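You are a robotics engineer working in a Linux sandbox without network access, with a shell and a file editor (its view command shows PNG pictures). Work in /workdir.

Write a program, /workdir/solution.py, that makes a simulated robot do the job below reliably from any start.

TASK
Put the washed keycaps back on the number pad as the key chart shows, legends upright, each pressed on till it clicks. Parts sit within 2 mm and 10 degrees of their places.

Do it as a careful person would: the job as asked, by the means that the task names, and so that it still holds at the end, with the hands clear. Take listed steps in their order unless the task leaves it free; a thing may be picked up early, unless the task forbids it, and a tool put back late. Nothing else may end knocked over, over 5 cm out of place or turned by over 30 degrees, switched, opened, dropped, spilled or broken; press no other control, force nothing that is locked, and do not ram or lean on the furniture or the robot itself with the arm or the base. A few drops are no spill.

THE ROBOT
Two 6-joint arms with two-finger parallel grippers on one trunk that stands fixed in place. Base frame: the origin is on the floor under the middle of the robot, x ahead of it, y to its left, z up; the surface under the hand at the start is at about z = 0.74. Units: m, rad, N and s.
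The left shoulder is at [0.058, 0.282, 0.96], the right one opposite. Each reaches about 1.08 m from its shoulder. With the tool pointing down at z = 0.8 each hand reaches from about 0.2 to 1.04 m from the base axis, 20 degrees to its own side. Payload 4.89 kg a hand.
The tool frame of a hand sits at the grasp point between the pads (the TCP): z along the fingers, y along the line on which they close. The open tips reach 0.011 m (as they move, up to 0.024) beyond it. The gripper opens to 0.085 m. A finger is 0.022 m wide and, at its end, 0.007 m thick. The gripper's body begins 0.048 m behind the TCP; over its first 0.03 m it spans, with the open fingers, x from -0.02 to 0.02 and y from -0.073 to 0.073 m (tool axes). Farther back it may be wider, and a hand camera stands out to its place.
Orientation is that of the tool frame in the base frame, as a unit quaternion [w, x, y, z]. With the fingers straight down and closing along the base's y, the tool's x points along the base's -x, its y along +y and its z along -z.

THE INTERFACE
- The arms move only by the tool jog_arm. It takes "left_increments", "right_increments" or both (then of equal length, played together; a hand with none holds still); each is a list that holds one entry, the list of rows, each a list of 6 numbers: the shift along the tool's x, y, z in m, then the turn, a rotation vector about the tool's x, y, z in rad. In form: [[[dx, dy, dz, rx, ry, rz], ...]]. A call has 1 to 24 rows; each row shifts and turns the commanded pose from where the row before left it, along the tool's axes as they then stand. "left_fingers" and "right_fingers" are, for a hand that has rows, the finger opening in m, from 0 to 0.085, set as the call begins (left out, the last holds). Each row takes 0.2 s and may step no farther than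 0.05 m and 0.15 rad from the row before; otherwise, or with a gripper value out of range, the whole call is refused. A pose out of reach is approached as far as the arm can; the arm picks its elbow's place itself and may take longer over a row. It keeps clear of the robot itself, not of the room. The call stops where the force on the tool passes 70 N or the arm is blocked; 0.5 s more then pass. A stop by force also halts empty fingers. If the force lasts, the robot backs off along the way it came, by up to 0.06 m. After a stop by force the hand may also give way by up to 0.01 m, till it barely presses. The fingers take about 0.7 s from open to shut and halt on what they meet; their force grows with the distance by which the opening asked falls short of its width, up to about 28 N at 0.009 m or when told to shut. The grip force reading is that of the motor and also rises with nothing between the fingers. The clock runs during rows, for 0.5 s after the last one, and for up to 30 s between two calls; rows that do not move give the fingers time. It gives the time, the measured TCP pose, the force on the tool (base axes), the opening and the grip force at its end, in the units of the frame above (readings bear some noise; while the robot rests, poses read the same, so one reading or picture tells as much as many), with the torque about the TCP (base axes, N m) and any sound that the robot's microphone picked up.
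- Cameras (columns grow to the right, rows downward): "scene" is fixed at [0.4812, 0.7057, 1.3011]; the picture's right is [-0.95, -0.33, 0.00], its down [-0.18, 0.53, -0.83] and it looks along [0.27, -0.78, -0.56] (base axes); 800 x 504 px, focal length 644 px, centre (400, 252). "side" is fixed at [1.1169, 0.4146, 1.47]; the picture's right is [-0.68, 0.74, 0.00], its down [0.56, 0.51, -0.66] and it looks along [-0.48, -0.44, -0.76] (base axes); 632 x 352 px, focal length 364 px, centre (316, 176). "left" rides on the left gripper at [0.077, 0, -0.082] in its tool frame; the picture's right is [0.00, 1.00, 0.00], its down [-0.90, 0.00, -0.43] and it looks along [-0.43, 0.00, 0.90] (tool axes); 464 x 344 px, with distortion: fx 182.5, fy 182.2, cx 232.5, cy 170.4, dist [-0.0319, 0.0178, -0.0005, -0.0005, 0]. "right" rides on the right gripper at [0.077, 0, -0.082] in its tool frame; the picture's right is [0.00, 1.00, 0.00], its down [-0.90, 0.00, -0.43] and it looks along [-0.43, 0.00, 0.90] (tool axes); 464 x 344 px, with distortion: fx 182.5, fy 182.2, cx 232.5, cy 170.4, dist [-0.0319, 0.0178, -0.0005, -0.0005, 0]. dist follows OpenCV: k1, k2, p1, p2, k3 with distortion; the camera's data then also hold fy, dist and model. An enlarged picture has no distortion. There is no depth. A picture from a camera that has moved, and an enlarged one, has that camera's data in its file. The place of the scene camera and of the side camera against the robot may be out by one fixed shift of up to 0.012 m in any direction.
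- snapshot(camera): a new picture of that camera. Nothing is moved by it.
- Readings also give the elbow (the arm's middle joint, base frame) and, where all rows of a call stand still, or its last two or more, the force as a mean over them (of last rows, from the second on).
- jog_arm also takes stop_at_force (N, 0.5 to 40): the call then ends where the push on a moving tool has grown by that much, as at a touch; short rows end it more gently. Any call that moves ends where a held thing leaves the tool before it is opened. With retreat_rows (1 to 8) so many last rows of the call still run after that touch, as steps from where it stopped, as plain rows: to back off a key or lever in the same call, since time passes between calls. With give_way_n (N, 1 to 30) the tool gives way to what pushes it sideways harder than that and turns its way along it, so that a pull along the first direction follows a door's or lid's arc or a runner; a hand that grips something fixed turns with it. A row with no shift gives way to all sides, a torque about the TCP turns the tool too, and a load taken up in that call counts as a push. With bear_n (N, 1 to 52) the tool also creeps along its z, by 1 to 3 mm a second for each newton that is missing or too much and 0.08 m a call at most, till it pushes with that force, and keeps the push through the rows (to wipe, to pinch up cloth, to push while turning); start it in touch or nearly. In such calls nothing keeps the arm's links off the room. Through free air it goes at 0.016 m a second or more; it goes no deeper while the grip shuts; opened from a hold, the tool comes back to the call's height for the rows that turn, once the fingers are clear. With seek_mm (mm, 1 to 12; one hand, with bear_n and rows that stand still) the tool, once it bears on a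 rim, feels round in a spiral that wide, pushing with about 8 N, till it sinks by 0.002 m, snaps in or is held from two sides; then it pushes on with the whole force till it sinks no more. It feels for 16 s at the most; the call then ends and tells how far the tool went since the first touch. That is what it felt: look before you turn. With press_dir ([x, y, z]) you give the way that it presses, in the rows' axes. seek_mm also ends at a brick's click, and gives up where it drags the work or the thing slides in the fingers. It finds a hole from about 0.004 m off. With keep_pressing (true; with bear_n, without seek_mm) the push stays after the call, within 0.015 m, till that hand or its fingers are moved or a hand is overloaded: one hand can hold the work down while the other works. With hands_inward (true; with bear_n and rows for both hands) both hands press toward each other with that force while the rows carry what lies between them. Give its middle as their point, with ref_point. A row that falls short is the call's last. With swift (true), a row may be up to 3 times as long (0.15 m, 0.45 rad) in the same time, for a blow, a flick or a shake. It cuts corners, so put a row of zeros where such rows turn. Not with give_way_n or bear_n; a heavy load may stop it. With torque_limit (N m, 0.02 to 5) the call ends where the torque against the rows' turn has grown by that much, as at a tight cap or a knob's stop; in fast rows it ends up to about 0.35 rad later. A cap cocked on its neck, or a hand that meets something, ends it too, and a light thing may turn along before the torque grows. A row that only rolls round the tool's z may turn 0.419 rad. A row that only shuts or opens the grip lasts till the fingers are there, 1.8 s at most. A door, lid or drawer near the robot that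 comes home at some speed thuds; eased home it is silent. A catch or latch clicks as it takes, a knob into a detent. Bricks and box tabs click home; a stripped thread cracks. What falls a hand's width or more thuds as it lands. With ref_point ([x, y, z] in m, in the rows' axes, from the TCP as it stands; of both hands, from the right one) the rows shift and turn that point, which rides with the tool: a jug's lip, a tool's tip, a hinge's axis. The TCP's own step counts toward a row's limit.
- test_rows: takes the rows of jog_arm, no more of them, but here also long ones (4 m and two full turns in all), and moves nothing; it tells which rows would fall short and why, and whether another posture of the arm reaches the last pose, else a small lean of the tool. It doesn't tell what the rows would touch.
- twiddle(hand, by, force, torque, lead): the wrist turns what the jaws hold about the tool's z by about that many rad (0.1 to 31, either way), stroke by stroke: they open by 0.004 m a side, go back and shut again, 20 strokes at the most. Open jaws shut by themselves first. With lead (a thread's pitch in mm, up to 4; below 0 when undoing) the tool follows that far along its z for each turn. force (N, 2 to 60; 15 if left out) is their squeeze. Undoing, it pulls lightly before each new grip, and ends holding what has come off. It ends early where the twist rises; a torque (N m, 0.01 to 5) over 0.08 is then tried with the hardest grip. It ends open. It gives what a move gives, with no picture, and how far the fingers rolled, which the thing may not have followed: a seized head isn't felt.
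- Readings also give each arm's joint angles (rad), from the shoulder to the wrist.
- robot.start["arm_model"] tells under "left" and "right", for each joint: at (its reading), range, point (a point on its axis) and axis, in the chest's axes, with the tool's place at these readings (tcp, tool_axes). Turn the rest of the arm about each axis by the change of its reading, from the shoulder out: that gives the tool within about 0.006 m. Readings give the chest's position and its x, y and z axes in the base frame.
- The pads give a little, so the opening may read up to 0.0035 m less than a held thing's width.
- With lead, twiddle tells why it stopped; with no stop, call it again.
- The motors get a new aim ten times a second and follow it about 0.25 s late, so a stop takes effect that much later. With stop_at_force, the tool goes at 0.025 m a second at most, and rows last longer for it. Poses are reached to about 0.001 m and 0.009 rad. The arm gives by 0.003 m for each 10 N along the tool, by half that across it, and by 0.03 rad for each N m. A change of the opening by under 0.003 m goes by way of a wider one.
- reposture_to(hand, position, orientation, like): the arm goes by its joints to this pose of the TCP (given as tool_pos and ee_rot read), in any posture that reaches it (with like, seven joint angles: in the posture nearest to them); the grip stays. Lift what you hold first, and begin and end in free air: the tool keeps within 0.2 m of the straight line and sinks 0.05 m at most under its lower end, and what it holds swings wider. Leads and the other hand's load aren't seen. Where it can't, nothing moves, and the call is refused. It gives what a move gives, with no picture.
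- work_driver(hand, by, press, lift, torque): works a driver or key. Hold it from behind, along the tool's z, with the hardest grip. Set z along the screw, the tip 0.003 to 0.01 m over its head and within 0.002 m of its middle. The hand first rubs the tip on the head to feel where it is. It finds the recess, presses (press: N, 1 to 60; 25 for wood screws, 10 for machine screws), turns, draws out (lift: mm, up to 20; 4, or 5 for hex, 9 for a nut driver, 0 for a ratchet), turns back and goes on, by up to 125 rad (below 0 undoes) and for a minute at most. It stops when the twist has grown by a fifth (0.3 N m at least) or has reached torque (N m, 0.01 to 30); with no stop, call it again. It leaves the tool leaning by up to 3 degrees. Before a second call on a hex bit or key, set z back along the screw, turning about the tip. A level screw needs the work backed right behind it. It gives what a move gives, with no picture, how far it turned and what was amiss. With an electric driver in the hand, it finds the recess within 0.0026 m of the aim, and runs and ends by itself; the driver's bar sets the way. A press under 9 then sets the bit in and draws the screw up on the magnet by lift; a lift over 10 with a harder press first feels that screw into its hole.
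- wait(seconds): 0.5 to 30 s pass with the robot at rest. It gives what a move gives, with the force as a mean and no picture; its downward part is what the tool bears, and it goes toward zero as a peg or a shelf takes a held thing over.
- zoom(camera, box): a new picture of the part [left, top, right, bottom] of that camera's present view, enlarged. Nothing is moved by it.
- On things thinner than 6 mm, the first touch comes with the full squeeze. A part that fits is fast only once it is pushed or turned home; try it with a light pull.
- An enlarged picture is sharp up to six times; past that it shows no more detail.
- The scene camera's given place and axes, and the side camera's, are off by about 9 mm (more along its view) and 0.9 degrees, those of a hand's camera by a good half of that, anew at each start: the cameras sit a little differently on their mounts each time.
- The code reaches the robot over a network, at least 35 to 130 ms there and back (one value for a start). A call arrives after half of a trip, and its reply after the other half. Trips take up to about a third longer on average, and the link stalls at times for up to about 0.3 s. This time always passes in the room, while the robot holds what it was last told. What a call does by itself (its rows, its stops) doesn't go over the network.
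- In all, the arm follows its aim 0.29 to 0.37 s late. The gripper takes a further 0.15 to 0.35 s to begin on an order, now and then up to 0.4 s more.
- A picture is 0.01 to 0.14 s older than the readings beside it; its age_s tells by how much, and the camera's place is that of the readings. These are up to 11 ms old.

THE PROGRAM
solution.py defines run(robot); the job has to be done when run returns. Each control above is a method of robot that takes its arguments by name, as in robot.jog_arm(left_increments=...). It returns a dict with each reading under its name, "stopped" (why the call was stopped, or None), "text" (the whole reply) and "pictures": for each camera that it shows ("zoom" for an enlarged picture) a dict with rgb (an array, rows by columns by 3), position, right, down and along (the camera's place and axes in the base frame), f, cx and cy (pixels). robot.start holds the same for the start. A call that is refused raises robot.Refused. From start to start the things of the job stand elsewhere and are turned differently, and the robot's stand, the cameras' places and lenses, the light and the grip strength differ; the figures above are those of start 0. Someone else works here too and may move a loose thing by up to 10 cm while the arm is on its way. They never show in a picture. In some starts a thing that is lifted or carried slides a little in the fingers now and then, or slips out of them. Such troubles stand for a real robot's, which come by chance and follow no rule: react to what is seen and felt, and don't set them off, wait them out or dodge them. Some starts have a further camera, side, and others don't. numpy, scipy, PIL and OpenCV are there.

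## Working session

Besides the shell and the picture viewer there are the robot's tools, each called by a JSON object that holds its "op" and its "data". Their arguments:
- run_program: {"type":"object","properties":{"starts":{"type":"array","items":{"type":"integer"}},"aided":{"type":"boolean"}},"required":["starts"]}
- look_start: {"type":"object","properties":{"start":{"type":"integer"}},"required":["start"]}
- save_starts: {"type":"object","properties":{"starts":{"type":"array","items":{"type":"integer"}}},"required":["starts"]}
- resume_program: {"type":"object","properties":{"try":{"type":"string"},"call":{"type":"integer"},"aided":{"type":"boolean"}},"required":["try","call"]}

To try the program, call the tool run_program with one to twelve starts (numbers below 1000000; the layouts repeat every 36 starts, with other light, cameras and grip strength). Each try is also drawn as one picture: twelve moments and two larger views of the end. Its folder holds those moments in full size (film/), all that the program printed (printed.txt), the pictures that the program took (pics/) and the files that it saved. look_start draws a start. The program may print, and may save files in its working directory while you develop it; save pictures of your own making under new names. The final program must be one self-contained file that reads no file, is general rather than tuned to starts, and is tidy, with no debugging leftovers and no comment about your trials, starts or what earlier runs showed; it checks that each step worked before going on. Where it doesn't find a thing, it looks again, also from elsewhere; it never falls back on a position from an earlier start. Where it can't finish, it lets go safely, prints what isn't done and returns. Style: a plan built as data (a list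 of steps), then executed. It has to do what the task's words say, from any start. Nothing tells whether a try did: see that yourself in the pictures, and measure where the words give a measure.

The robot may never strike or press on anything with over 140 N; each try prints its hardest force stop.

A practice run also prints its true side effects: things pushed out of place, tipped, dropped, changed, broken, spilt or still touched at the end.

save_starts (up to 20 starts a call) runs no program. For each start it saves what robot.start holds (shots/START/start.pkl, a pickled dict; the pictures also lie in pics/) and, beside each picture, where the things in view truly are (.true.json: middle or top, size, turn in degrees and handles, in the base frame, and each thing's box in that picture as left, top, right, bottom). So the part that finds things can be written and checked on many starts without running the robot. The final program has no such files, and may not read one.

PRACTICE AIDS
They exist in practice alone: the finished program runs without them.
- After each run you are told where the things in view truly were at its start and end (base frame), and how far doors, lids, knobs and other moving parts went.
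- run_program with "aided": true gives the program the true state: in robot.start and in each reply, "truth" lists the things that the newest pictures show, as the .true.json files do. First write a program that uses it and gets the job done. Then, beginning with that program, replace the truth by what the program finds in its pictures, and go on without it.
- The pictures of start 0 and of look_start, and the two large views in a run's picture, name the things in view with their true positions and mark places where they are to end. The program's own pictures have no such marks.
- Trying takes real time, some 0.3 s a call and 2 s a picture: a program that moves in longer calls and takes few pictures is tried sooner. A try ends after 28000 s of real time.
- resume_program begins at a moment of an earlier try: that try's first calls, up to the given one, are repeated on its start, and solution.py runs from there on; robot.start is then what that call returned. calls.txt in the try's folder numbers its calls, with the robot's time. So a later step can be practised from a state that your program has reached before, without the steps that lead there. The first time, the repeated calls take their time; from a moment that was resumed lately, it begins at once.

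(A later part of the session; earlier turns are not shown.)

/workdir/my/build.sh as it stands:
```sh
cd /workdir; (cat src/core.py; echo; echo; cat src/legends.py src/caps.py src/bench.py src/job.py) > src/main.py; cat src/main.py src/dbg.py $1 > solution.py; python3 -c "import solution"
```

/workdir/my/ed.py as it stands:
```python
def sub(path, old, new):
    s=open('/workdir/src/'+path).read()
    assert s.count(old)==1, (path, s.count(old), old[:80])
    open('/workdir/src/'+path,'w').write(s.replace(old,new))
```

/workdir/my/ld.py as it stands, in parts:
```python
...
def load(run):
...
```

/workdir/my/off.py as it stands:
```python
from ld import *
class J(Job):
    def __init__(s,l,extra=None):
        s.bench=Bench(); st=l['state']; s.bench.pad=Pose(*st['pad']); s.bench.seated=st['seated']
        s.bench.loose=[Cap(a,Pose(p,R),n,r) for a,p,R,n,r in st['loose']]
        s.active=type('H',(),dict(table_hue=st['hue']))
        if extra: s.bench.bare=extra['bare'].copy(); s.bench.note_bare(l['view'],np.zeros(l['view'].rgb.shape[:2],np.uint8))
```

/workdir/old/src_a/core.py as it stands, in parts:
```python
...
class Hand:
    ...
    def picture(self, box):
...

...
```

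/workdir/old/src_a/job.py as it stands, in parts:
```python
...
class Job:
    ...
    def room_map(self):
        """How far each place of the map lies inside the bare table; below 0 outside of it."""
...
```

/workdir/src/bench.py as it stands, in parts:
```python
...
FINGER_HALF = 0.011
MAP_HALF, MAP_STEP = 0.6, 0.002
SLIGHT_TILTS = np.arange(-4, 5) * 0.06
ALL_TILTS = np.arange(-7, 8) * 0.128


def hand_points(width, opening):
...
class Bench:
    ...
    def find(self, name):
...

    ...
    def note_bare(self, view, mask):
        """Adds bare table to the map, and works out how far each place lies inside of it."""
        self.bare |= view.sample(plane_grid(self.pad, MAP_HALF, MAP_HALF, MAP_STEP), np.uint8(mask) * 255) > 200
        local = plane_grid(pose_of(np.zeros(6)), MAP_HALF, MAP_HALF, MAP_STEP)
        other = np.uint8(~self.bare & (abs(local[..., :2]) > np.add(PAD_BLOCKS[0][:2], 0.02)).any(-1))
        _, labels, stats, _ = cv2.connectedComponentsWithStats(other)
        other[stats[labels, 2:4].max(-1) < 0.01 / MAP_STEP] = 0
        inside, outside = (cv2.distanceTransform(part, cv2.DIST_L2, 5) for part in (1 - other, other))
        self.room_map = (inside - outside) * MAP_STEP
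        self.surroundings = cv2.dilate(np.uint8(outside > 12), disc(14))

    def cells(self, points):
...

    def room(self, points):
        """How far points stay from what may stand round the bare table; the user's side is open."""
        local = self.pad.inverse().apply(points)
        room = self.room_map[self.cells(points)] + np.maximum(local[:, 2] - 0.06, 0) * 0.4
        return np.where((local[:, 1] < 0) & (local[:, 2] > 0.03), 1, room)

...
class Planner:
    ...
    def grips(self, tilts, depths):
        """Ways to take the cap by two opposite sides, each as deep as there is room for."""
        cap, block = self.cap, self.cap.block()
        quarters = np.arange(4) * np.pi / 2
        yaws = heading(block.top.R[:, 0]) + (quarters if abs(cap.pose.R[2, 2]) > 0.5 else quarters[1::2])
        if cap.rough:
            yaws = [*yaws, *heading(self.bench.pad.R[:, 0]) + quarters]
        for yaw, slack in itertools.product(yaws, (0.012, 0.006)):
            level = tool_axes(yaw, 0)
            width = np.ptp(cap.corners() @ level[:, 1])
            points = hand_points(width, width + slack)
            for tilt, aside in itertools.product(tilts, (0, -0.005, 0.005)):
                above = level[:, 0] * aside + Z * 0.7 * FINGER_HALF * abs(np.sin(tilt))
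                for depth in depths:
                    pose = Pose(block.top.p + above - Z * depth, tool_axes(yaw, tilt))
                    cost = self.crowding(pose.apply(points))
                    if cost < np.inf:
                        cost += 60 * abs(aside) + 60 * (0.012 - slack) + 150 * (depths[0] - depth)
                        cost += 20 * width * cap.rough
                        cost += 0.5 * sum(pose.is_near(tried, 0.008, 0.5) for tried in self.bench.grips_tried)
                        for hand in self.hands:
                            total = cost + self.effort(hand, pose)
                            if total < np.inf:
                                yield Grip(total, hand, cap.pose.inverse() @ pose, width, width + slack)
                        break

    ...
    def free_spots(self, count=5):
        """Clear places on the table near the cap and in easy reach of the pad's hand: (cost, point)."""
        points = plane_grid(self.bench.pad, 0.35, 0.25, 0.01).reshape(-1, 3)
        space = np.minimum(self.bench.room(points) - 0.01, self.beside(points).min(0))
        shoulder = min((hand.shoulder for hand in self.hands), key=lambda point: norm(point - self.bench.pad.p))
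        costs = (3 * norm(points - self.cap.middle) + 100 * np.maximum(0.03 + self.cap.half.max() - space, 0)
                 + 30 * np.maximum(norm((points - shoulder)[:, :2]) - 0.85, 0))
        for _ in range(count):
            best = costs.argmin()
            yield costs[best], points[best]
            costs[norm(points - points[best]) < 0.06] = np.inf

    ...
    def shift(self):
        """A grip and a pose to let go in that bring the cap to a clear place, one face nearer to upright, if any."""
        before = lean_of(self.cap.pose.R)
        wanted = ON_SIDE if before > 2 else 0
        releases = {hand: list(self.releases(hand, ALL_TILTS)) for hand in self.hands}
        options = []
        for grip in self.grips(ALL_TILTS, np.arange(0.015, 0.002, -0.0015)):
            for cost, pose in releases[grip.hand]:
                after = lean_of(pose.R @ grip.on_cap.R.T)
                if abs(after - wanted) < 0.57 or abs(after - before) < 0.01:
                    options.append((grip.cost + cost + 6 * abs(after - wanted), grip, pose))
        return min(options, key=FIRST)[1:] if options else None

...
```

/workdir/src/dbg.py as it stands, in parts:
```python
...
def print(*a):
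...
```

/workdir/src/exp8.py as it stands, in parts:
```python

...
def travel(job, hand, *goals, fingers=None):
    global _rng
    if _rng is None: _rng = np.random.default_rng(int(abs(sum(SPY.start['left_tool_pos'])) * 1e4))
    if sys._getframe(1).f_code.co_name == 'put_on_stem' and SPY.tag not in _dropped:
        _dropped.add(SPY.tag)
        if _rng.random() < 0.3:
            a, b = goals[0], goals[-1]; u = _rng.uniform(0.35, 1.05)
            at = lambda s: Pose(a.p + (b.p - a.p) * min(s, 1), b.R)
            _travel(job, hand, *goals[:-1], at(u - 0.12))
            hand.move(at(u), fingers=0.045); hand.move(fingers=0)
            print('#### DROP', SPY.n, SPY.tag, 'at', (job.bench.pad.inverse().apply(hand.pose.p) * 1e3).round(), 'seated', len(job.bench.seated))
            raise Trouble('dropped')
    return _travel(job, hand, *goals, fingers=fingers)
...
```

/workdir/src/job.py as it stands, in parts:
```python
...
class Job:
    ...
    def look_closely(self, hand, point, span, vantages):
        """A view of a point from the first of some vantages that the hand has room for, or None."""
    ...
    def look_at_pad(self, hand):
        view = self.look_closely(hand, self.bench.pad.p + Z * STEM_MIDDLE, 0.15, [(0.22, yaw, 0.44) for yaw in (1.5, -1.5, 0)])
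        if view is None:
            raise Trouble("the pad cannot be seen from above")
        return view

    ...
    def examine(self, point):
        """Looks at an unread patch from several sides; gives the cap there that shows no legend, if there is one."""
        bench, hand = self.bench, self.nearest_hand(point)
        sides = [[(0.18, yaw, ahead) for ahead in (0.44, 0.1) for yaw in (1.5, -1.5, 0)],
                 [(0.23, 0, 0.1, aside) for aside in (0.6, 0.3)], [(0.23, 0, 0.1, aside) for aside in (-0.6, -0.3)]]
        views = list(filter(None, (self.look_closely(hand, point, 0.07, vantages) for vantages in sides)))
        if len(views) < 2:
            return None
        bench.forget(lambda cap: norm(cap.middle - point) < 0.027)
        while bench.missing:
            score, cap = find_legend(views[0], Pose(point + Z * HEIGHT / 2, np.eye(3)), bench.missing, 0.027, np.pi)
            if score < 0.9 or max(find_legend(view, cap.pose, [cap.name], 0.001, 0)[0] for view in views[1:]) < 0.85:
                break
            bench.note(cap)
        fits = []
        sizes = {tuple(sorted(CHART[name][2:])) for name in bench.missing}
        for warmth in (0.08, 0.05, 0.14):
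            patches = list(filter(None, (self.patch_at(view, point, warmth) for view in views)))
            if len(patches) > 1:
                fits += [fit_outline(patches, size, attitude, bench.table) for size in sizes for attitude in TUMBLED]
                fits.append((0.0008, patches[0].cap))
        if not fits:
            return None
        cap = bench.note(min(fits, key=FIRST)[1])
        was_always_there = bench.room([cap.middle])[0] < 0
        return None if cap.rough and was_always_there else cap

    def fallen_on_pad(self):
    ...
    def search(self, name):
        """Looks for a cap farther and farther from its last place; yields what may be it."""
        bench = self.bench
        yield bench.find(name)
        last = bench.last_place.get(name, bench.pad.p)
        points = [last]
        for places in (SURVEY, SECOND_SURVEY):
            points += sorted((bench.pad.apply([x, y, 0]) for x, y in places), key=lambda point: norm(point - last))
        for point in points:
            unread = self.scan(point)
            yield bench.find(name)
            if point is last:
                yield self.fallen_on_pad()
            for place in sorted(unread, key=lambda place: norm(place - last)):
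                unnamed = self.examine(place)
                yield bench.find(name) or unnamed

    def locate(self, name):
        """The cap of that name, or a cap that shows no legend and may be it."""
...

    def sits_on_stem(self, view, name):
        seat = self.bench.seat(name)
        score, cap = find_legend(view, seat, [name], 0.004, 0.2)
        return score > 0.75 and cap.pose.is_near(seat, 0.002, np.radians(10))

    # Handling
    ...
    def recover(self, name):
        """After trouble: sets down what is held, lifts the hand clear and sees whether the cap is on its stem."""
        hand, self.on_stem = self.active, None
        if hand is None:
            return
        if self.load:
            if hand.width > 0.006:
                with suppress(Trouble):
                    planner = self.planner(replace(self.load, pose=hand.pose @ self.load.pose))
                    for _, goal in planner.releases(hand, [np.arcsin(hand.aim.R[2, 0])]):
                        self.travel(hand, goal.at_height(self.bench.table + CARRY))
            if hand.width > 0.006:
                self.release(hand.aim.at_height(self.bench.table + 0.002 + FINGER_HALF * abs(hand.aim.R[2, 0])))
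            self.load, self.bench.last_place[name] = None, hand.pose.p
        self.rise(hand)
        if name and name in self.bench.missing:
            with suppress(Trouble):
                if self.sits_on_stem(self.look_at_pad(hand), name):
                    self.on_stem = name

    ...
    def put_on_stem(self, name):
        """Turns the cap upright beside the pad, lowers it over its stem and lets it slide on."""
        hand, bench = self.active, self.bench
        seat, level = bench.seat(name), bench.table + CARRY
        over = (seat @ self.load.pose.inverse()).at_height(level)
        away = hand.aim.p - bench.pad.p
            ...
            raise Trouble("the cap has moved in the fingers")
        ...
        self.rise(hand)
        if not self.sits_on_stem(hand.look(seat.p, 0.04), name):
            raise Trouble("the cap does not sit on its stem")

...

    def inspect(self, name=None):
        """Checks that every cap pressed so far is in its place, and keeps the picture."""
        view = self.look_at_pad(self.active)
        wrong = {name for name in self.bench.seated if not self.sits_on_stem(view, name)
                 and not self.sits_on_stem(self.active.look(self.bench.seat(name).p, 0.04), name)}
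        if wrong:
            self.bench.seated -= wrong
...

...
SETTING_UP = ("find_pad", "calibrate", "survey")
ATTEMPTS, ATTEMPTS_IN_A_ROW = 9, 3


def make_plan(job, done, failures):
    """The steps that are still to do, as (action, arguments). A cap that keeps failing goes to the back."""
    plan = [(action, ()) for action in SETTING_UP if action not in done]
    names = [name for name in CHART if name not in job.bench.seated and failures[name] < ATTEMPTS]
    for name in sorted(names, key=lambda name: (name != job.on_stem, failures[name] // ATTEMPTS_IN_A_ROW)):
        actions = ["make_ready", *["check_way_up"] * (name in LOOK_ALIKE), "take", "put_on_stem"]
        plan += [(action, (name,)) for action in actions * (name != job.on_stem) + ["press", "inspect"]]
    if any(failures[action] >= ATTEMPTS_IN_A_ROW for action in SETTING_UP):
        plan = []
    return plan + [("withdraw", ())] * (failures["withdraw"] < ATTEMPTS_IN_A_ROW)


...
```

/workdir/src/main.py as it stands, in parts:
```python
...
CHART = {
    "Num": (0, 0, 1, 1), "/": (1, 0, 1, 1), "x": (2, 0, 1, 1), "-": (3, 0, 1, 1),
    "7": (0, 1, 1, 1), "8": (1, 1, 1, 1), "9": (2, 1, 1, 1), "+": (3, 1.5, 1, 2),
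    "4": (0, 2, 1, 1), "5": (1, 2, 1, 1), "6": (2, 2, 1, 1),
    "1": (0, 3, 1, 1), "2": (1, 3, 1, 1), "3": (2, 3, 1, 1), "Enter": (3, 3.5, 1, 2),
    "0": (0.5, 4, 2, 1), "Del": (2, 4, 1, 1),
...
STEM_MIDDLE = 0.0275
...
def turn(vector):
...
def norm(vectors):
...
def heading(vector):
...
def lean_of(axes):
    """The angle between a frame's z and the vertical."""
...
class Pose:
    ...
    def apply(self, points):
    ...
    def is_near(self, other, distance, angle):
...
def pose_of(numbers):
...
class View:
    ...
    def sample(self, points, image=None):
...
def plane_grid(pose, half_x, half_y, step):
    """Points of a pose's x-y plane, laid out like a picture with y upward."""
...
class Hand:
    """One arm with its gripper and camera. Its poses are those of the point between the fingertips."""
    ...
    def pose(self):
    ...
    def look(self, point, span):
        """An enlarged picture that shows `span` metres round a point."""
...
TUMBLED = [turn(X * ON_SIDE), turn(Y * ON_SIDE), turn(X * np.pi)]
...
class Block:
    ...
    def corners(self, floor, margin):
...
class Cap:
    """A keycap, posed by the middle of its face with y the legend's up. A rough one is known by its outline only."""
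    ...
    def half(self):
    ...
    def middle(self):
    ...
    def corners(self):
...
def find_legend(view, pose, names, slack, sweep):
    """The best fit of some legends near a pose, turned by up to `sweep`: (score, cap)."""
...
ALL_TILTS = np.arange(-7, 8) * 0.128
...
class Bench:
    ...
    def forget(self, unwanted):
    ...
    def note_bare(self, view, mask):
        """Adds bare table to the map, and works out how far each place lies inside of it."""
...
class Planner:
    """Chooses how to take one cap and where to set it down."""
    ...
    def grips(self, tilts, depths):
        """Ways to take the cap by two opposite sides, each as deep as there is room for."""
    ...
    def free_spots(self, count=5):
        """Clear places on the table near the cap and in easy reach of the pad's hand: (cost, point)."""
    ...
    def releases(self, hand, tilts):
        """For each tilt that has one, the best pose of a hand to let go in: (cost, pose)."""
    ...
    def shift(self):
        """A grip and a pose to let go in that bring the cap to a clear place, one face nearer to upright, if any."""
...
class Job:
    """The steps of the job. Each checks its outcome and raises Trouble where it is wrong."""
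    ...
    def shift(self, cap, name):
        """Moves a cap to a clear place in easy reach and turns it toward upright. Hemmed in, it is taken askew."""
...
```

View /workdir/my/o.png

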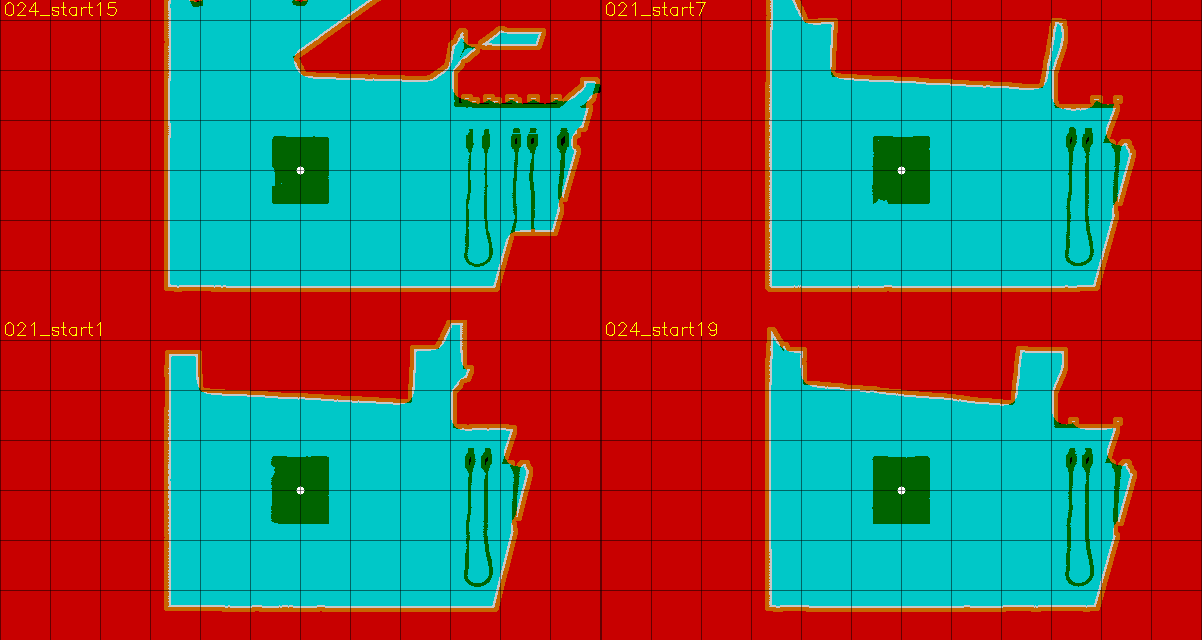

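```bash
cd /workdir/my && cat > t5.py <<'E'
from off import *
import time
log,extra=load('024_start16')
st=pickle.load(open('/workdir/shots/16/start.pkl','rb')); R=type('R',(),dict(start=st))
hands=[Hand(R,s) for s in ('left','right')]
l=[x for x in log if x['n']==190][0]
j=J(l,extra); b=j.bench
b.bare[:200]=False; b.note_bare(l['view'],np.zeros(l['view'].rgb.shape[:2],np.uint8))
b.forget(lambda c: not c.name)
print([(c.name,c.middle[:2].round(2).tolist()) for c in b.loose])
for yaw in range(0,360,90):
    A=turn(Z*np.radians(yaw))@TUMBLED[0]; cap=Cap((1,1),Pose(np.zeros(3),A)); cap.pose=Pose(np.array([.89,.25,b.table])-Z*cap.corners()[:,2].min(),A)
    P=Planner(b,hands,hands[0],cap); t=time.time()
    if yaw==0:
        print([(round(c,1),p[:2].round(2).tolist()) for c,p in P.free_spots()])
        for h in hands: print(h.side,[(round(float(np.arcsin(p.R[2,0])),2),round(float(c),1)) for c,p in P.releases(h,ALL_TILTS)])
    print(yaw,'grip tilts',sorted({(g.hand.side[0],round(float(np.arcsin((cap.pose@g.on_cap).R[2,0])),1)) for g in P.grips(ALL_TILTS,np.arange(0.015, 0.002, -0.0015))}))
    g,p=P.shift(); print('  ->',g.cost,p.p,np.degrees(lean_of(p.R@g.on_cap.R.T)),time.time()-t)
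E
python3 t5.py
```

```text
[('3', [0.87, -0.02]), ('1', [0.81, -0.04]), ('7', [0.78, -0.13]), ('0', [0.72, 0.05]), ('Enter', [0.84, 0.2]), ('8', [0.74, 0.23]), ('5', [0.72, 0.15]), ('6', [0.66, 0.06]), ('2', [0.93, 0.16]), ('9', [0.88, 0.16]), ('Del', [0.89, 0.31]), ('4', [0.76, 0.3]), ('+', [0.68, 0.28])]
[(np.float64(0.0), [0.89, 0.25]), (np.float64(0.2), [0.83, 0.26]), (np.float64(0.4), [0.78, 0.19]), (np.float64(0.6), [0.69, 0.19]), (np.float64(0.8), [0.64, 0.25])]
left [(-0.77, 2.5), (-0.64, 1.9), (-0.51, 1.4), (-0.38, 1.0), (-0.26, 0.6), (-0.13, 0.3), (0.0, 0.0), (0.13, 0.3), (0.26, 0.7), (0.38, 1.0), (0.51, 1.5), (0.64, 2.0), (0.77, 2.5), (0.9, 3.1)]
right [(-0.77, 2.6), (-0.64, 2.2), (-0.51, 1.7), (-0.38, 1.5), (-0.26, 1.1), (-0.13, 0.8), (0.0, 0.7), (0.13, 1.0), (0.26, 1.1), (0.38, 1.5), (0.51, 1.8), (0.64, 2.2), (0.77, 2.8), (0.9, 3.2)]
0 grip tilts [('l', -0.6), ('l', -0.5), ('l', -0.4), ('l', -0.3), ('l', -0.1), ('l', -0.0), ('l', 0.1), ('l', 0.3), ('l', 0.4), ('l', 0.5), ('l', 0.6), ('l', 0.8), ('l', 0.9)]
  -> 3.2442152294058024 [0.89   0.2499 0.7497] 1.7848392391329868 2.5310709476470947
90 grip tilts [('l', -0.9), ('l', -0.8), ('l', -0.6), ('l', -0.5), ('l', -0.4), ('l', -0.3), ('l', -0.1), ('l', 0.0), ('l', 0.1), ('l', 0.3)]
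  -> 0.0008637522520670661 [0.89   0.2499 0.7421] 97.1250163489018 1.4512972831726074
180 grip tilts [('l', -0.6), ('l', -0.5), ('l', -0.4), ('l', -0.3), ('l', -0.1), ('l', -0.0), ('l', 0.1), ('l', 0.3), ('l', 0.4), ('l', 0.5), ('l', 0.6), ('l', 0.8)]
  -> 1.0190878364987486 [0.89   0.2499 0.7497] 31.120278349830976 1.5705077648162842
270 grip tilts [('l', -0.9), ('l', -0.8), ('l', -0.6), ('l', -0.5), ('l', -0.4), ('l', -0.3), ('l', -0.1), ('l', -0.0), ('l', 0.1)]
  -> 2.6465206946689355 [0.89   0.2499 0.7507] 1.784839239133191 1.439117670059204
```

```bash
cd /workdir && python3 - <<'E'
import sys; sys.path.insert(0,'my')
from ed import sub
# keep in front of the chart
sub('bench.py', '''MAP_HALF, MAP_STEP = 0.6, 0.002
''', '''MAP_HALF, MAP_STEP = 0.6, 0.002
FARTHEST_BEHIND_PAD = 0.2
''')
sub('bench.py', '''        self.bare |= view.sample(plane_grid(self.pad, MAP_HALF, MAP_HALF, MAP_STEP), np.uint8(mask) * 255) > 200
        local = plane_grid(pose_of(np.zeros(6)), MAP_HALF, MAP_HALF, MAP_STEP)
''', '''        local = plane_grid(pose_of(np.zeros(6)), MAP_HALF, MAP_HALF, MAP_STEP)
        seen = view.sample(self.pad.apply(local), np.uint8(mask) * 255) > 200
        self.bare |= seen & (local[..., 1] < FARTHEST_BEHIND_PAD)
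''')
# grips
sub('bench.py', '''        if cap.rough:
            yaws = [*yaws, *heading(self.bench.pad.R[:, 0]) + quarters]
''', '''        asides = [0, -0.005, 0.005]
        if cap.rough:
            yaws = [*yaws, *heading(self.bench.pad.R[:, 0]) + quarters]
            asides += [-0.009, 0.009, -0.013, 0.013]
''')
sub('bench.py', '''itertools.product(tilts, (0, -0.005, 0.005))''', '''itertools.product(tilts, asides)''')
sub('bench.py', '''        costs = (3 * norm(points - self.cap.middle) + 100 * np.maximum(0.03 + self.cap.half.max() - space, 0)
                 + 30 * np.maximum(norm((points - shoulder)[:, :2]) - 0.85, 0))
''', '''        costs = (3 * norm(points - self.cap.middle) + 100 * np.maximum(0.03 + self.cap.half.max() - space, 0)
                 + np.interp(norm((points - shoulder)[:, :2]), (0.77, 0.85, 1.35), (0, 0.4, 15)))
''')
sub('bench.py', '''        for grip in self.grips(ALL_TILTS, np.arange(0.015, 0.002, -0.0015)):
            for cost, pose in releases[grip.hand]:
                after = lean_of(pose.R @ grip.on_cap.R.T)
                if abs(after - wanted) < 0.57 or abs(after - before) < 0.01:
''', '''        for grip in self.grips(ALL_TILTS[3:-3] if self.cap.rough else ALL_TILTS, ALL_DEPTHS):
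            for cost, pose in releases[grip.hand]:
                after = lean_of(pose.R @ grip.on_cap.R.T)
                if abs(after - wanted) < 0.57 or (abs(after - before) < 0.01 and norm(pose.p - self.cap.middle) > 0.05):
''')
sub('bench.py', '''ALL_TILTS = np.arange(-7, 8) * 0.128
''', '''ALL_TILTS = np.arange(-7, 8) * 0.128
ALL_DEPTHS = np.arange(0.015, 0.002, -0.0012)
''')
# pad view, inspection
sub('job.py', '''        view = self.look_closely(hand, self.bench.pad.p + Z * STEM_MIDDLE, 0.15, [(0.22, yaw, 0.44) for yaw in (1.5, -1.5, 0)])
''', '''        vantages = [(0.26, yaw, 0.4) for yaw in (1.5, -1.5, 0)]
        view = self.look_closely(hand, self.bench.pad.p + Z * STEM_MIDDLE, 0.2, vantages)
''')
sub('job.py', '''    def sits_on_stem(self, view, name):
        seat = self.bench.seat(name)
        score, cap = find_legend(view, seat, [name], 0.004, 0.2)
        return score > 0.75 and cap.pose.is_near(seat, 0.002, np.radians(10))
''', '''    def sits_on_stem(self, name, view=None):
        """Whether a cap is seen upright in its place, in a given view or else in an enlarged one."""
        seat = self.bench.seat(name)
        score, cap = find_legend(view or self.active.look(seat.p, 0.04), seat, [name], 0.004, 0.2)
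        if score > 0.75 and cap.pose.is_near(seat, 0.002, np.radians(10)):
            return True
        return view is not None and self.sits_on_stem(name)
''')
sub('job.py', '''            with suppress(Trouble):
                if self.sits_on_stem(self.look_at_pad(hand), name):
                    self.on_stem = name
''', '''            self.on_stem = name if self.sits_on_stem(name, self.look_at_pad(hand)) else None
''')
sub('job.py', '''        if not self.sits_on_stem(hand.look(seat.p, 0.04), name):''', '''        if not self.sits_on_stem(name):''')
sub('job.py', '''    def inspect(self, name=None):
        """Checks that every cap pressed so far is in its place, and keeps the picture."""
        view = self.look_at_pad(self.active)
        wrong = {name for name in self.bench.seated if not self.sits_on_stem(view, name)
                 and not self.sits_on_stem(self.active.look(self.bench.seat(name).p, 0.04), name)}
''', '''    def inspect(self, *names):
        """Checks that some caps, or all that were pressed, are in their places, and keeps the picture."""
        view = self.look_at_pad(self.active)
        wrong = {name for name in names or self.bench.seated if not self.sits_on_stem(name, view)}
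''')
sub('job.py', '''            for place in sorted(unread, key=lambda place: norm(place - last)):
                unnamed = self.examine(place)
                yield bench.find(name) or unnamed
''', '''            for place in sorted(unread, key=lambda place: norm(place - last)):
                if name not in bench.last_place or norm(place - last) < 0.2 or bench.was_bare(place):
                    unnamed = self.examine(place)
                    yield bench.find(name) or unnamed
''')
sub('job.py', '''        was_always_there = bench.room([cap.middle])[0] < 0
        return None if cap.rough and was_always_there else cap
''', '''        return cap if bench.was_bare(cap.middle) or not cap.rough else None
''')
sub('bench.py', '''    def room(self, points):''', '''    def was_bare(self, point):
        return self.room_map[self.cells(point)] > 0

    def room(self, points):''')
sub('job.py', '''ATTEMPTS, ATTEMPTS_IN_A_ROW = 9, 3
''', '''ATTEMPTS, ATTEMPTS_IN_A_ROW = 10, 6
''')
sub('job.py', '''    """The steps that are still to do, as (action, arguments). A cap that keeps failing goes to the back."""
''', '''    """The steps still to do, as (action, arguments): row by row, then the tall caps, then those that keep failing."""
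''')
sub('job.py', '''    names = [name for name in CHART if name not in job.bench.seated and failures[name] < ATTEMPTS]
    for name in sorted(names, key=lambda name: (name != job.on_stem, failures[name] // ATTEMPTS_IN_A_ROW)):
''', '''    names = [name for name in CHART if name not in job.bench.seated and failures[name] < ATTEMPTS]
    names.sort(key=lambda name: (name != job.on_stem, failures[name] // ATTEMPTS_IN_A_ROW, CHART[name][3]))
    for name in names:
''')
sub('job.py', '''    if any(failures[action] >= ATTEMPTS_IN_A_ROW for action in SETTING_UP):
        plan = []
''', '''    plan += [("inspect", ())]
    if any(failures[action] >= ATTEMPTS_IN_A_ROW for action, _ in plan):
        plan = []
''')
E
sh my/build.sh; cd my; python3 t5.py | grep -- '->'; grep -h "put_on_stem/sits_on_stem" ../runs/02[14]*/debug.txt | sed -e 's/.*shift \[//' -e 's/\].*//' | python3 -c "
import sys,numpy as np
a=np.array([[float(x) for x in l.split()] for l in sys.stdin]); n=np.linalg.norm(a,axis=1); print(len(n), np.sort(n)[-12:])"
```

```text
  -> 3.379215229405802 [0.82   0.2799 0.7497] 1.7848392391329868 2.153442859649658
  -> 0.0008637522520670661 [0.82   0.2699 0.7421] 97.1250163489018 1.1835083961486816
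  -> 1.0190878364987486 [0.82   0.2699 0.7497] 31.120278349830976 1.1962769031524658
  -> 2.6015206946689355 [0.82   0.2799 0.7507] 1.784839239133191 1.0049889087677002
26 [1.36014705 1.41421356 1.43178211 1.44568323 1.5        1.5
 1.50332964 1.5132746  1.5132746  1.53297097 1.67630546 1.71464282]
```

```bash
cd /workdir && sed -i 's/u = _rng.uniform(0.35, 1.05)/u = _rng.uniform(0.55, 1.1)/; s/_rng.random() < 0.3:/_rng.random() < 0.35:/' src/exp8.py && cat >> src/exp8.py <<'E'
_plan = make_plan
def make_plan(job, done, failures):
    if max(failures.values(), default=0) >= 6 or SPY.n > 1000 or SPY.extra.get('nf', 0) >= 2: return []
    return _plan(job, done, failures)
_locate = Job.locate
def locate(job, name):
    try: return _locate(job, name)
    except Trouble as t:
        if 'not found' in str(t): SPY.extra['nf'] = SPY.extra.get('nf', 0) + 1
        raise
Job.locate = locate
E
sh my/build.sh src/exp8.py
```

```text
(no output)
```

{"op": "run_program", "data": {"starts": [15,16,17,22,24,3,7,12], "aided": true}}

```text
start 15: the program ran to its end; ended at 1069 s after 567 calls; force stops 0; side effects: none; picture: runs/025_start15/film.png
truly, at the start (base frame, m): num lock keycap middle [0.65, -0.014, 0.746], turned -95.0 degrees; divide keycap middle [0.731, 0.268, 0.746], turned 31.0 degrees; times keycap middle [0.915, 0.238, 0.746], turned 140.0 degrees; minus keycap middle [0.734, 0.14, 0.746], turned -88.0 degrees; one keycap middle [0.85, 0.189, 0.746], turned -124.0 degrees; two keycap middle [0.652, 0.063, 0.746], turned -70.0 degrees; three keycap middle [0.803, 0.16, 0.746], turned -175.0 degrees; four keycap middle [0.677, 0.168, 0.746], turned -67.0 degrees; five keycap middle [0.787, -0.151, 0.746], turned 40.0 degrees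; six keycap middle [0.798, 0.2, 0.746], turned 43.0 degrees; seven keycap middle [0.932, 0.286, 0.746], turned 113.0 degrees; eight keycap middle [0.957, -0.023, 0.746], turned -123.0 degrees; nine keycap middle [0.848, -0.048, 0.746], turned -108.0 degrees; plus keycap middle [0.719, -0.007, 0.746], turned 19.0 degrees; enter keycap middle [0.737, 0.19, 0.746], turned 131.0 degrees; zero keycap middle [0.82, -0.09, 0.746], turned 170.0 degrees
truly, at the end (base frame, m): num lock keycap middle [0.859, 0.119, 0.771], turned -88.0 degrees; divide keycap middle [0.859, 0.099, 0.771], turned -89.0 degrees; times keycap middle [0.859, 0.08, 0.771], turned -91.0 degrees; minus keycap middle [0.859, 0.061, 0.771], turned -93.0 degrees; one keycap middle [0.801, 0.119, 0.771], turned -90.0 degrees; two keycap middle [0.801, 0.099, 0.771], turned -90.0 degrees; three keycap middle [0.801, 0.08, 0.771], turned -87.0 degrees; four keycap middle [0.82, 0.119, 0.771], turned -91.0 degrees; five keycap middle [0.82, 0.099, 0.771], turned -90.0 degrees; six keycap middle [0.82, 0.08, 0.771], turned -90.0 degrees; seven keycap middle [0.839, 0.119, 0.771], turned -90.0 degrees; eight keycap middle [0.839, 0.099, 0.771], turned -90.0 degrees; nine keycap middle [0.839, 0.08, 0.771], turned -90.0 degrees; plus keycap middle [0.83, 0.061, 0.771], turned -90.0 degrees; enter keycap middle [0.792, 0.061, 0.771], turned -91.0 degrees; zero keycap middle [0.782, 0.109, 0.771], turned -91.0 degrees
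All keycaps are clicked on.

start 16: the program ran to its end; ended at 1005 s after 517 calls; force stops 0; side effects: none; picture: runs/025_start16/film.png
truly, at the start (base frame, m): num lock keycap middle [0.894, -0.099, 0.746], turned -114.0 degrees; divide keycap middle [0.797, 0.252, 0.746], turned -40.0 degrees; times keycap middle [0.826, -0.129, 0.746], turned 25.0 degrees; minus keycap middle [0.909, 0.11, 0.746], turned -116.0 degrees; one keycap middle [0.811, -0.042, 0.746], turned -65.0 degrees; two keycap middle [0.925, 0.155, 0.746], turned -115.0 degrees; three keycap middle [0.871, -0.018, 0.746], turned 169.0 degrees; four keycap middle [0.764, 0.295, 0.746], turned -88.0 degrees; five keycap middle [0.72, 0.147, 0.746], turned 56.0 degrees; six keycap middle [0.66, 0.062, 0.746], turned -73.0 degrees; seven keycap middle [0.784, -0.127, 0.746], turned 146.0 degrees; eight keycap middle [0.74, 0.228, 0.746], turned -26.0 degrees; nine keycap middle [0.877, 0.163, 0.746], turned 131.0 degrees; plus keycap middle [0.684, 0.276, 0.746], turned -149.0 degrees; enter keycap middle [0.844, 0.203, 0.746], turned -96.0 degrees; zero keycap middle [0.724, 0.053, 0.746], turned 126.0 degrees
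truly, at the end (base frame, m): num lock keycap middle [0.859, 0.118, 0.771], turned -89.0 degrees; divide keycap middle [0.859, 0.099, 0.771], turned -90.0 degrees; times keycap middle [0.859, 0.08, 0.771], turned -89.0 degrees; minus keycap middle [0.859, 0.061, 0.771], turned -89.0 degrees; one keycap middle [0.801, 0.118, 0.771], turned -90.0 degrees; two keycap middle [0.801, 0.099, 0.771], turned -91.0 degrees; three keycap middle [0.801, 0.08, 0.771], turned -90.0 degrees; four keycap middle [0.82, 0.118, 0.771], turned -88.0 degrees; five keycap middle [0.82, 0.099, 0.771], turned -91.0 degrees; six keycap middle [0.82, 0.08, 0.771], turned -89.0 degrees; seven keycap middle [0.84, 0.118, 0.771], turned -89.0 degrees; eight keycap middle [0.84, 0.099, 0.771], turned -90.0 degrees; nine keycap middle [0.84, 0.08, 0.771], turned -89.0 degrees; plus keycap middle [0.83, 0.061, 0.771], turned -91.0 degrees; enter keycap middle [0.792, 0.061, 0.771], turned -89.0 degrees; zero keycap middle [0.782, 0.109, 0.771], turned -91.0 degrees
All keycaps are clicked on.

start 17: the program ran to its end; ended at 887 s after 432 calls; force stops 0; side effects: none; picture: runs/025_start17/film.png
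truly, at the start (base frame, m): num lock keycap middle [0.781, -0.235, 0.746], turned -106.0 degrees; divide keycap middle [0.655, 0.045, 0.746], turned -37.0 degrees; times keycap middle [0.883, -0.032, 0.746], turned -118.0 degrees; minus keycap middle [0.726, -0.053, 0.746], turned -53.0 degrees; one keycap middle [0.63, 0.111, 0.746], turned -1.0 degrees; two keycap middle [0.851, -0.086, 0.746], turned -161.0 degrees; three keycap middle [0.937, 0.063, 0.746], turned -28.0 degrees; four keycap middle [0.833, -0.13, 0.746], turned -151.0 degrees; five keycap middle [0.684, 0.125, 0.746], turned 110.0 degrees; six keycap middle [0.913, 0.188, 0.746], turned -99.0 degrees; seven keycap middle [0.712, 0.26, 0.746], turned -146.0 degrees; eight keycap middle [0.808, -0.067, 0.746], turned 25.0 degrees; nine keycap middle [0.875, -0.161, 0.746], turned 151.0 degrees; plus keycap middle [0.804, 0.152, 0.746], turned 13.0 degrees; enter keycap middle [0.803, -0.187, 0.746], turned 11.0 degrees; zero keycap middle [0.695, -0.202, 0.746], turned -147.0 degrees
truly, at the end (base frame, m): num lock keycap middle [0.858, 0.063, 0.772], turned -91.0 degrees; divide keycap middle [0.858, 0.044, 0.774], turned -91.0 degrees; times keycap middle [0.858, 0.026, 0.776], turned -91.0 degrees; minus keycap middle [0.858, 0.007, 0.778], turned -91.0 degrees; one keycap middle [0.63, 0.111, 0.746], turned -1.0 degrees; two keycap middle [0.851, -0.086, 0.746], turned -161.0 degrees; three keycap middle [0.937, 0.063, 0.746], turned -28.0 degrees; four keycap middle [0.833, -0.13, 0.746], turned -151.0 degrees; five keycap middle [0.684, 0.125, 0.746], turned 110.0 degrees; six keycap middle [0.913, 0.188, 0.746], turned -99.0 degrees; seven keycap middle [0.839, 0.064, 0.772],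 turned -91.0 degrees; eight keycap middle [0.839, 0.045, 0.774], turned -90.0 degrees; nine keycap middle [0.71, 0.031, 0.746], turned 59.0 degrees; plus keycap middle [0.804, 0.152, 0.746], turned 13.0 degrees; enter keycap middle [0.803, -0.187, 0.746], turned 11.0 degrees; zero keycap middle [0.695, -0.202, 0.746], turned -147.0 degrees
Not done, these caps are not clicked on: 9, +, 4, 5, 6, 1, 2, 3, Enter, 0, Del

start 22: the program ran to its end; ended at 1211 s after 618 calls; force stops 0; side effects: none; picture: runs/025_start22/film.png
truly, at the start (base frame, m): num lock keycap middle [0.814, -0.073, 0.746], turned -116.0 degrees; divide keycap middle [0.938, 0.273, 0.746], turned -20.0 degrees; times keycap middle [0.834, -0.034, 0.746], turned -25.0 degrees; minus keycap middle [0.967, 0.225, 0.746], turned -96.0 degrees; one keycap middle [0.626, -0.021, 0.746], turned -74.0 degrees; two keycap middle [0.855, -0.136, 0.746], turned 38.0 degrees; three keycap middle [0.765, 0.123, 0.746], turned -38.0 degrees; four keycap middle [0.892, 0.112, 0.746], turned 119.0 degrees; five keycap middle [0.733, 0.082, 0.746], turned 26.0 degrees; six keycap middle [0.777, 0.206, 0.746], turned -51.0 degrees; seven keycap middle [0.7, 0.003, 0.746], turned 140.0 degrees; eight keycap middle [0.878, -0.238, 0.746], turned 90.0 degrees; nine keycap middle [0.72, -0.065, 0.746], turned -122.0 degrees; plus keycap middle [0.78, -0.16, 0.746], turned 58.0 degrees; enter keycap middle [0.77, 0.269, 0.746], turned 150.0 degrees; zero keycap middle [0.825, 0.127, 0.746], turned -116.0 degrees
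truly, at the end (base frame, m): num lock keycap middle [0.858, 0.069, 0.771], turned -90.0 degrees; divide keycap middle [0.858, 0.05, 0.771], turned -90.0 degrees; times keycap middle [0.858, 0.031, 0.771], turned -89.0 degrees; minus keycap middle [0.858, 0.012, 0.771], turned -90.0 degrees; one keycap middle [0.801, 0.069, 0.771], turned -90.0 degrees; two keycap middle [0.801, 0.05, 0.771], turned -91.0 degrees; three keycap middle [0.801, 0.031, 0.771], turned -90.0 degrees; four keycap middle [0.82, 0.069, 0.771], turned -90.0 degrees; five keycap middle [0.82, 0.05, 0.771], turned -89.0 degrees; six keycap middle [0.82, 0.031, 0.771], turned -90.0 degrees; seven keycap middle [0.839, 0.069, 0.771], turned -89.0 degrees; eight keycap middle [0.839, 0.05, 0.771], turned -90.0 degrees; nine keycap middle [0.839, 0.031, 0.771], turned -90.0 degrees; plus keycap middle [0.829, 0.012, 0.771], turned -90.0 degrees; enter keycap middle [0.791, 0.012, 0.771], turned -91.0 degrees; zero keycap middle [0.782, 0.059, 0.771], turned -90.0 degrees
All keycaps are clicked on.

start 24: the program ran to its end; ended at 1190 s after 610 calls; force stops 0; side effects: none; picture: runs/025_start24/film.png
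truly, at the start (base frame, m): num lock keycap middle [0.632, -0.099, 0.746], turned -9.0 degrees; divide keycap middle [0.808, 0.114, 0.746], turned 172.0 degrees; times keycap middle [0.923, 0.037, 0.746], turned 174.0 degrees; minus keycap middle [0.656, 0.157, 0.746], turned 163.0 degrees; one keycap middle [0.866, 0.129, 0.746], turned -147.0 degrees; two keycap middle [0.769, -0.054, 0.746], turned -131.0 degrees; three keycap middle [0.737, 0.195, 0.746], turned 32.0 degrees; four keycap middle [0.848, 0.176, 0.746], turned -112.0 degrees; five keycap middle [0.816, 0.212, 0.746], turned 2.0 degrees; six keycap middle [0.707, 0.089, 0.746], turned 58.0 degrees; seven keycap middle [0.843, 0.256, 0.746], turned 145.0 degrees; eight keycap middle [0.833, -0.126, 0.746], turned -162.0 degrees; nine keycap middle [0.809, -0.222, 0.746], turned 41.0 degrees; plus keycap middle [0.673, 0.008, 0.746], turned 158.0 degrees; enter keycap middle [0.725, 0.128, 0.746], turned 87.0 degrees; zero keycap middle [0.85, -0.042, 0.746], turned 9.0 degrees
truly, at the end (base frame, m): num lock keycap middle [0.858, 0.068, 0.771], turned -90.0 degrees; divide keycap middle [0.858, 0.049, 0.771], turned -90.0 degrees; times keycap middle [0.858, 0.03, 0.771], turned -90.0 degrees; minus keycap middle [0.858, 0.011, 0.771], turned -91.0 degrees; one keycap middle [0.801, 0.068, 0.771], turned -90.0 degrees; two keycap middle [0.801, 0.049, 0.771], turned -90.0 degrees; three keycap middle [0.801, 0.03, 0.771], turned -89.0 degrees; four keycap middle [0.82, 0.068, 0.771], turned -90.0 degrees; five keycap middle [0.82, 0.049, 0.771], turned -91.0 degrees; six keycap middle [0.82, 0.03, 0.771], turned -90.0 degrees; seven keycap middle [0.839, 0.068, 0.771], turned -95.0 degrees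; eight keycap middle [0.839, 0.049, 0.771], turned -90.0 degrees; nine keycap middle [0.839, 0.03, 0.771], turned -89.0 degrees; plus keycap middle [0.829, 0.011, 0.771], turned -88.0 degrees; enter keycap middle [0.791, 0.011, 0.771], turned -90.0 degrees; zero keycap middle [0.782, 0.059, 0.771], turned -90.0 degrees
All keycaps are clicked on.

start 3: the program ran to its end; ended at 994 s after 530 calls; force stops 0; side effects: none; picture: runs/025_start3/film.png
truly, at the start (base frame, m): num lock keycap middle [0.533, 0.372, 0.746], turned -109.0 degrees; divide keycap middle [0.559, 0.579, 0.746], turned -156.0 degrees; times keycap middle [0.59, 0.401, 0.746], turned 95.0 degrees; minus keycap middle [0.661, 0.42, 0.746], turned 166.0 degrees; one keycap middle [0.552, 0.424, 0.746], turned 158.0 degrees; two keycap middle [0.684, 0.488, 0.746], turned 24.0 degrees; three keycap middle [0.456, 0.47, 0.746], turned -44.0 degrees; four keycap middle [0.682, 0.316, 0.746], turned 18.0 degrees; five keycap middle [0.786, 0.382, 0.746], turned -4.0 degrees; six keycap middle [0.417, 0.619, 0.746], turned 10.0 degrees; seven keycap middle [0.666, 0.629, 0.746], turned -110.0 degrees; eight keycap middle [0.627, 0.371, 0.746], turned 41.0 degrees; nine keycap middle [0.691, 0.363, 0.746], turned 171.0 degrees; plus keycap middle [0.73, 0.454, 0.746], turned 106.0 degrees; enter keycap middle [0.421, 0.499, 0.746], turned 110.0 degrees; zero keycap middle [0.49, 0.539, 0.746], turned 175.0 degrees
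truly, at the end (base frame, m): num lock keycap middle [0.629, 0.585, 0.771], turned -45.0 degrees; divide keycap middle [0.643, 0.571, 0.771], turned -42.0 degrees; times keycap middle [0.656, 0.558, 0.771], turned -45.0 degrees; minus keycap middle [0.67, 0.544, 0.771], turned -45.0 degrees; one keycap middle [0.589, 0.545, 0.771], turned -45.0 degrees; two keycap middle [0.602, 0.531, 0.771], turned -45.0 degrees; three keycap middle [0.616, 0.518, 0.771], turned -45.0 degrees; four keycap middle [0.602, 0.558, 0.771], turned -46.0 degrees; five keycap middle [0.616, 0.545, 0.771], turned -45.0 degrees; six keycap middle [0.629, 0.531, 0.771], turned -45.0 degrees; seven keycap middle [0.616, 0.571, 0.771], turned -45.0 degrees; eight keycap middle [0.629, 0.558, 0.771], turned -44.0 degrees; nine keycap middle [0.643, 0.544, 0.771], turned -45.0 degrees; plus keycap middle [0.649, 0.524, 0.771], turned -45.0 degrees; enter keycap middle [0.622, 0.497, 0.771], turned -45.0 degrees; zero keycap middle [0.582, 0.524, 0.771], turned -46.0 degrees
All keycaps are clicked on.

start 7: the program ran to its end; ended at 933 s after 488 calls; force stops 0; side effects: none; picture: runs/025_start7/film.png
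truly, at the start (base frame, m): num lock keycap middle [0.805, -0.199, 0.746], turned 61.0 degrees; divide keycap middle [0.989, 0.081, 0.746], turned 12.0 degrees; times keycap middle [0.936, -0.178, 0.746], turned -131.0 degrees; minus keycap middle [0.728, 0.022, 0.746], turned -98.0 degrees; one keycap middle [0.75, 0.071, 0.746], turned 173.0 degrees; two keycap middle [0.783, -0.067, 0.746], turned 109.0 degrees; three keycap middle [0.779, 0.232, 0.746], turned 128.0 degrees; four keycap middle [0.978, -0.018, 0.746], turned -43.0 degrees; five keycap middle [0.801, -0.109, 0.746], turned -169.0 degrees; six keycap middle [0.788, 0.081, 0.746], turned 119.0 degrees; seven keycap middle [0.89, 0.117, 0.746], turned -14.0 degrees; eight keycap middle [0.681, -0.057, 0.746], turned -3.0 degrees; nine keycap middle [0.814, 0.17, 0.746], turned -70.0 degrees; plus keycap middle [0.844, 0.245, 0.746], turned -155.0 degrees; enter keycap middle [0.917, 0.201, 0.746], turned -177.0 degrees; zero keycap middle [0.873, -0.122, 0.746], turned -148.0 degrees
truly, at the end (base frame, m): num lock keycap middle [0.908, 0.069, 0.771], turned -89.0 degrees; divide keycap middle [0.908, 0.05, 0.771], turned -89.0 degrees; times keycap middle [0.908, 0.03, 0.771], turned -90.0 degrees; minus keycap middle [0.908, 0.011, 0.771], turned -90.0 degrees; one keycap middle [0.851, 0.069, 0.771], turned -89.0 degrees; two keycap middle [0.851, 0.05, 0.771], turned -90.0 degrees; three keycap middle [0.851, 0.03, 0.771], turned -90.0 degrees; four keycap middle [0.87, 0.069, 0.771], turned -90.0 degrees; five keycap middle [0.87, 0.05, 0.771], turned -91.0 degrees; six keycap middle [0.87, 0.03, 0.771], turned -90.0 degrees; seven keycap middle [0.889, 0.069, 0.771], turned -90.0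 degrees; eight keycap middle [0.889, 0.05, 0.771], turned -89.0 degrees; nine keycap middle [0.889, 0.03, 0.771], turned -91.0 degrees; plus keycap middle [0.88, 0.011, 0.771], turned -91.0 degrees; enter keycap middle [0.842, 0.011, 0.771], turned -90.0 degrees; zero keycap middle [0.832, 0.059, 0.771], turned -91.0 degrees
All keycaps are clicked on.

start 12: the program ran to its end; ended at 527 s after 280 calls; force stops 0; side effects: np key divide on the floor; picture: runs/025_start12/film.png
truly, at the start (base frame, m): num lock keycap middle [0.91, -0.157, 0.746], turned 26.0 degrees; divide keycap middle [0.795, 0.229, 0.746], turned 96.0 degrees; times keycap middle [0.736, 0.011, 0.746], turned -11.0 degrees; minus keycap middle [0.814, 0.175, 0.746], turned 81.0 degrees; one keycap middle [0.935, 0.134, 0.746], turned 151.0 degrees; two keycap middle [0.783, -0.14, 0.746], turned 127.0 degrees; three keycap middle [0.625, -0.004, 0.746], turned -154.0 degrees; four keycap middle [0.876, 0.123, 0.746], turned 87.0 degrees; five keycap middle [0.699, -0.015, 0.746], turned -172.0 degrees; six keycap middle [0.93, 0.072, 0.746], turned -85.0 degrees; seven keycap middle [0.817, -0.075, 0.746], turned 147.0 degrees; eight keycap middle [0.775, -0.031, 0.746], turned -82.0 degrees; nine keycap middle [0.875, -0.233, 0.746], turned -44.0 degrees; plus keycap middle [0.669, 0.245, 0.746], turned -145.0 degrees; enter keycap middle [0.871, -0.068, 0.746], turned 63.0 degrees; zero keycap middle [0.719, -0.166, 0.746], turned -5.0 degrees
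truly, at the end (base frame, m): num lock keycap middle [0.858, 0.069, 0.771], turned -90.0 degrees; divide keycap middle [0.619, 0.74, 0.006], turned -15.0 degrees; times keycap middle [0.736, 0.011, 0.746], turned -11.0 degrees; minus keycap middle [0.814, 0.175, 0.746], turned 81.0 degrees; one keycap middle [0.935, 0.134, 0.746], turned 152.0 degrees; two keycap middle [0.783, -0.14, 0.746], turned 127.0 degrees; three keycap middle [0.625, -0.004, 0.746], turned -154.0 degrees; four keycap middle [0.876, 0.123, 0.746], turned 87.0 degrees; five keycap middle [0.699, -0.015, 0.746], turned -172.0 degrees; six keycap middle [0.93, 0.072, 0.746], turned -85.0 degrees; seven keycap middle [0.817, -0.075, 0.746], turned 147.0 degrees; eight keycap middle [0.775, -0.031, 0.746], turned -82.0 degrees; nine keycap middle [0.875, -0.233, 0.746], turned -44.0 degrees; plus keycap middle [0.669, 0.245, 0.746], turned -145.0 degrees; enter keycap middle [0.871, -0.068, 0.746], turned 63.0 degrees; zero keycap middle [0.719, -0.166, 0.746], turned -5.0 degrees
Not done, these caps are not clicked on: /, x, -, 7, 8, 9, +, 4, 5, 6, 1, 2, 3, Enter, 0, Del
```

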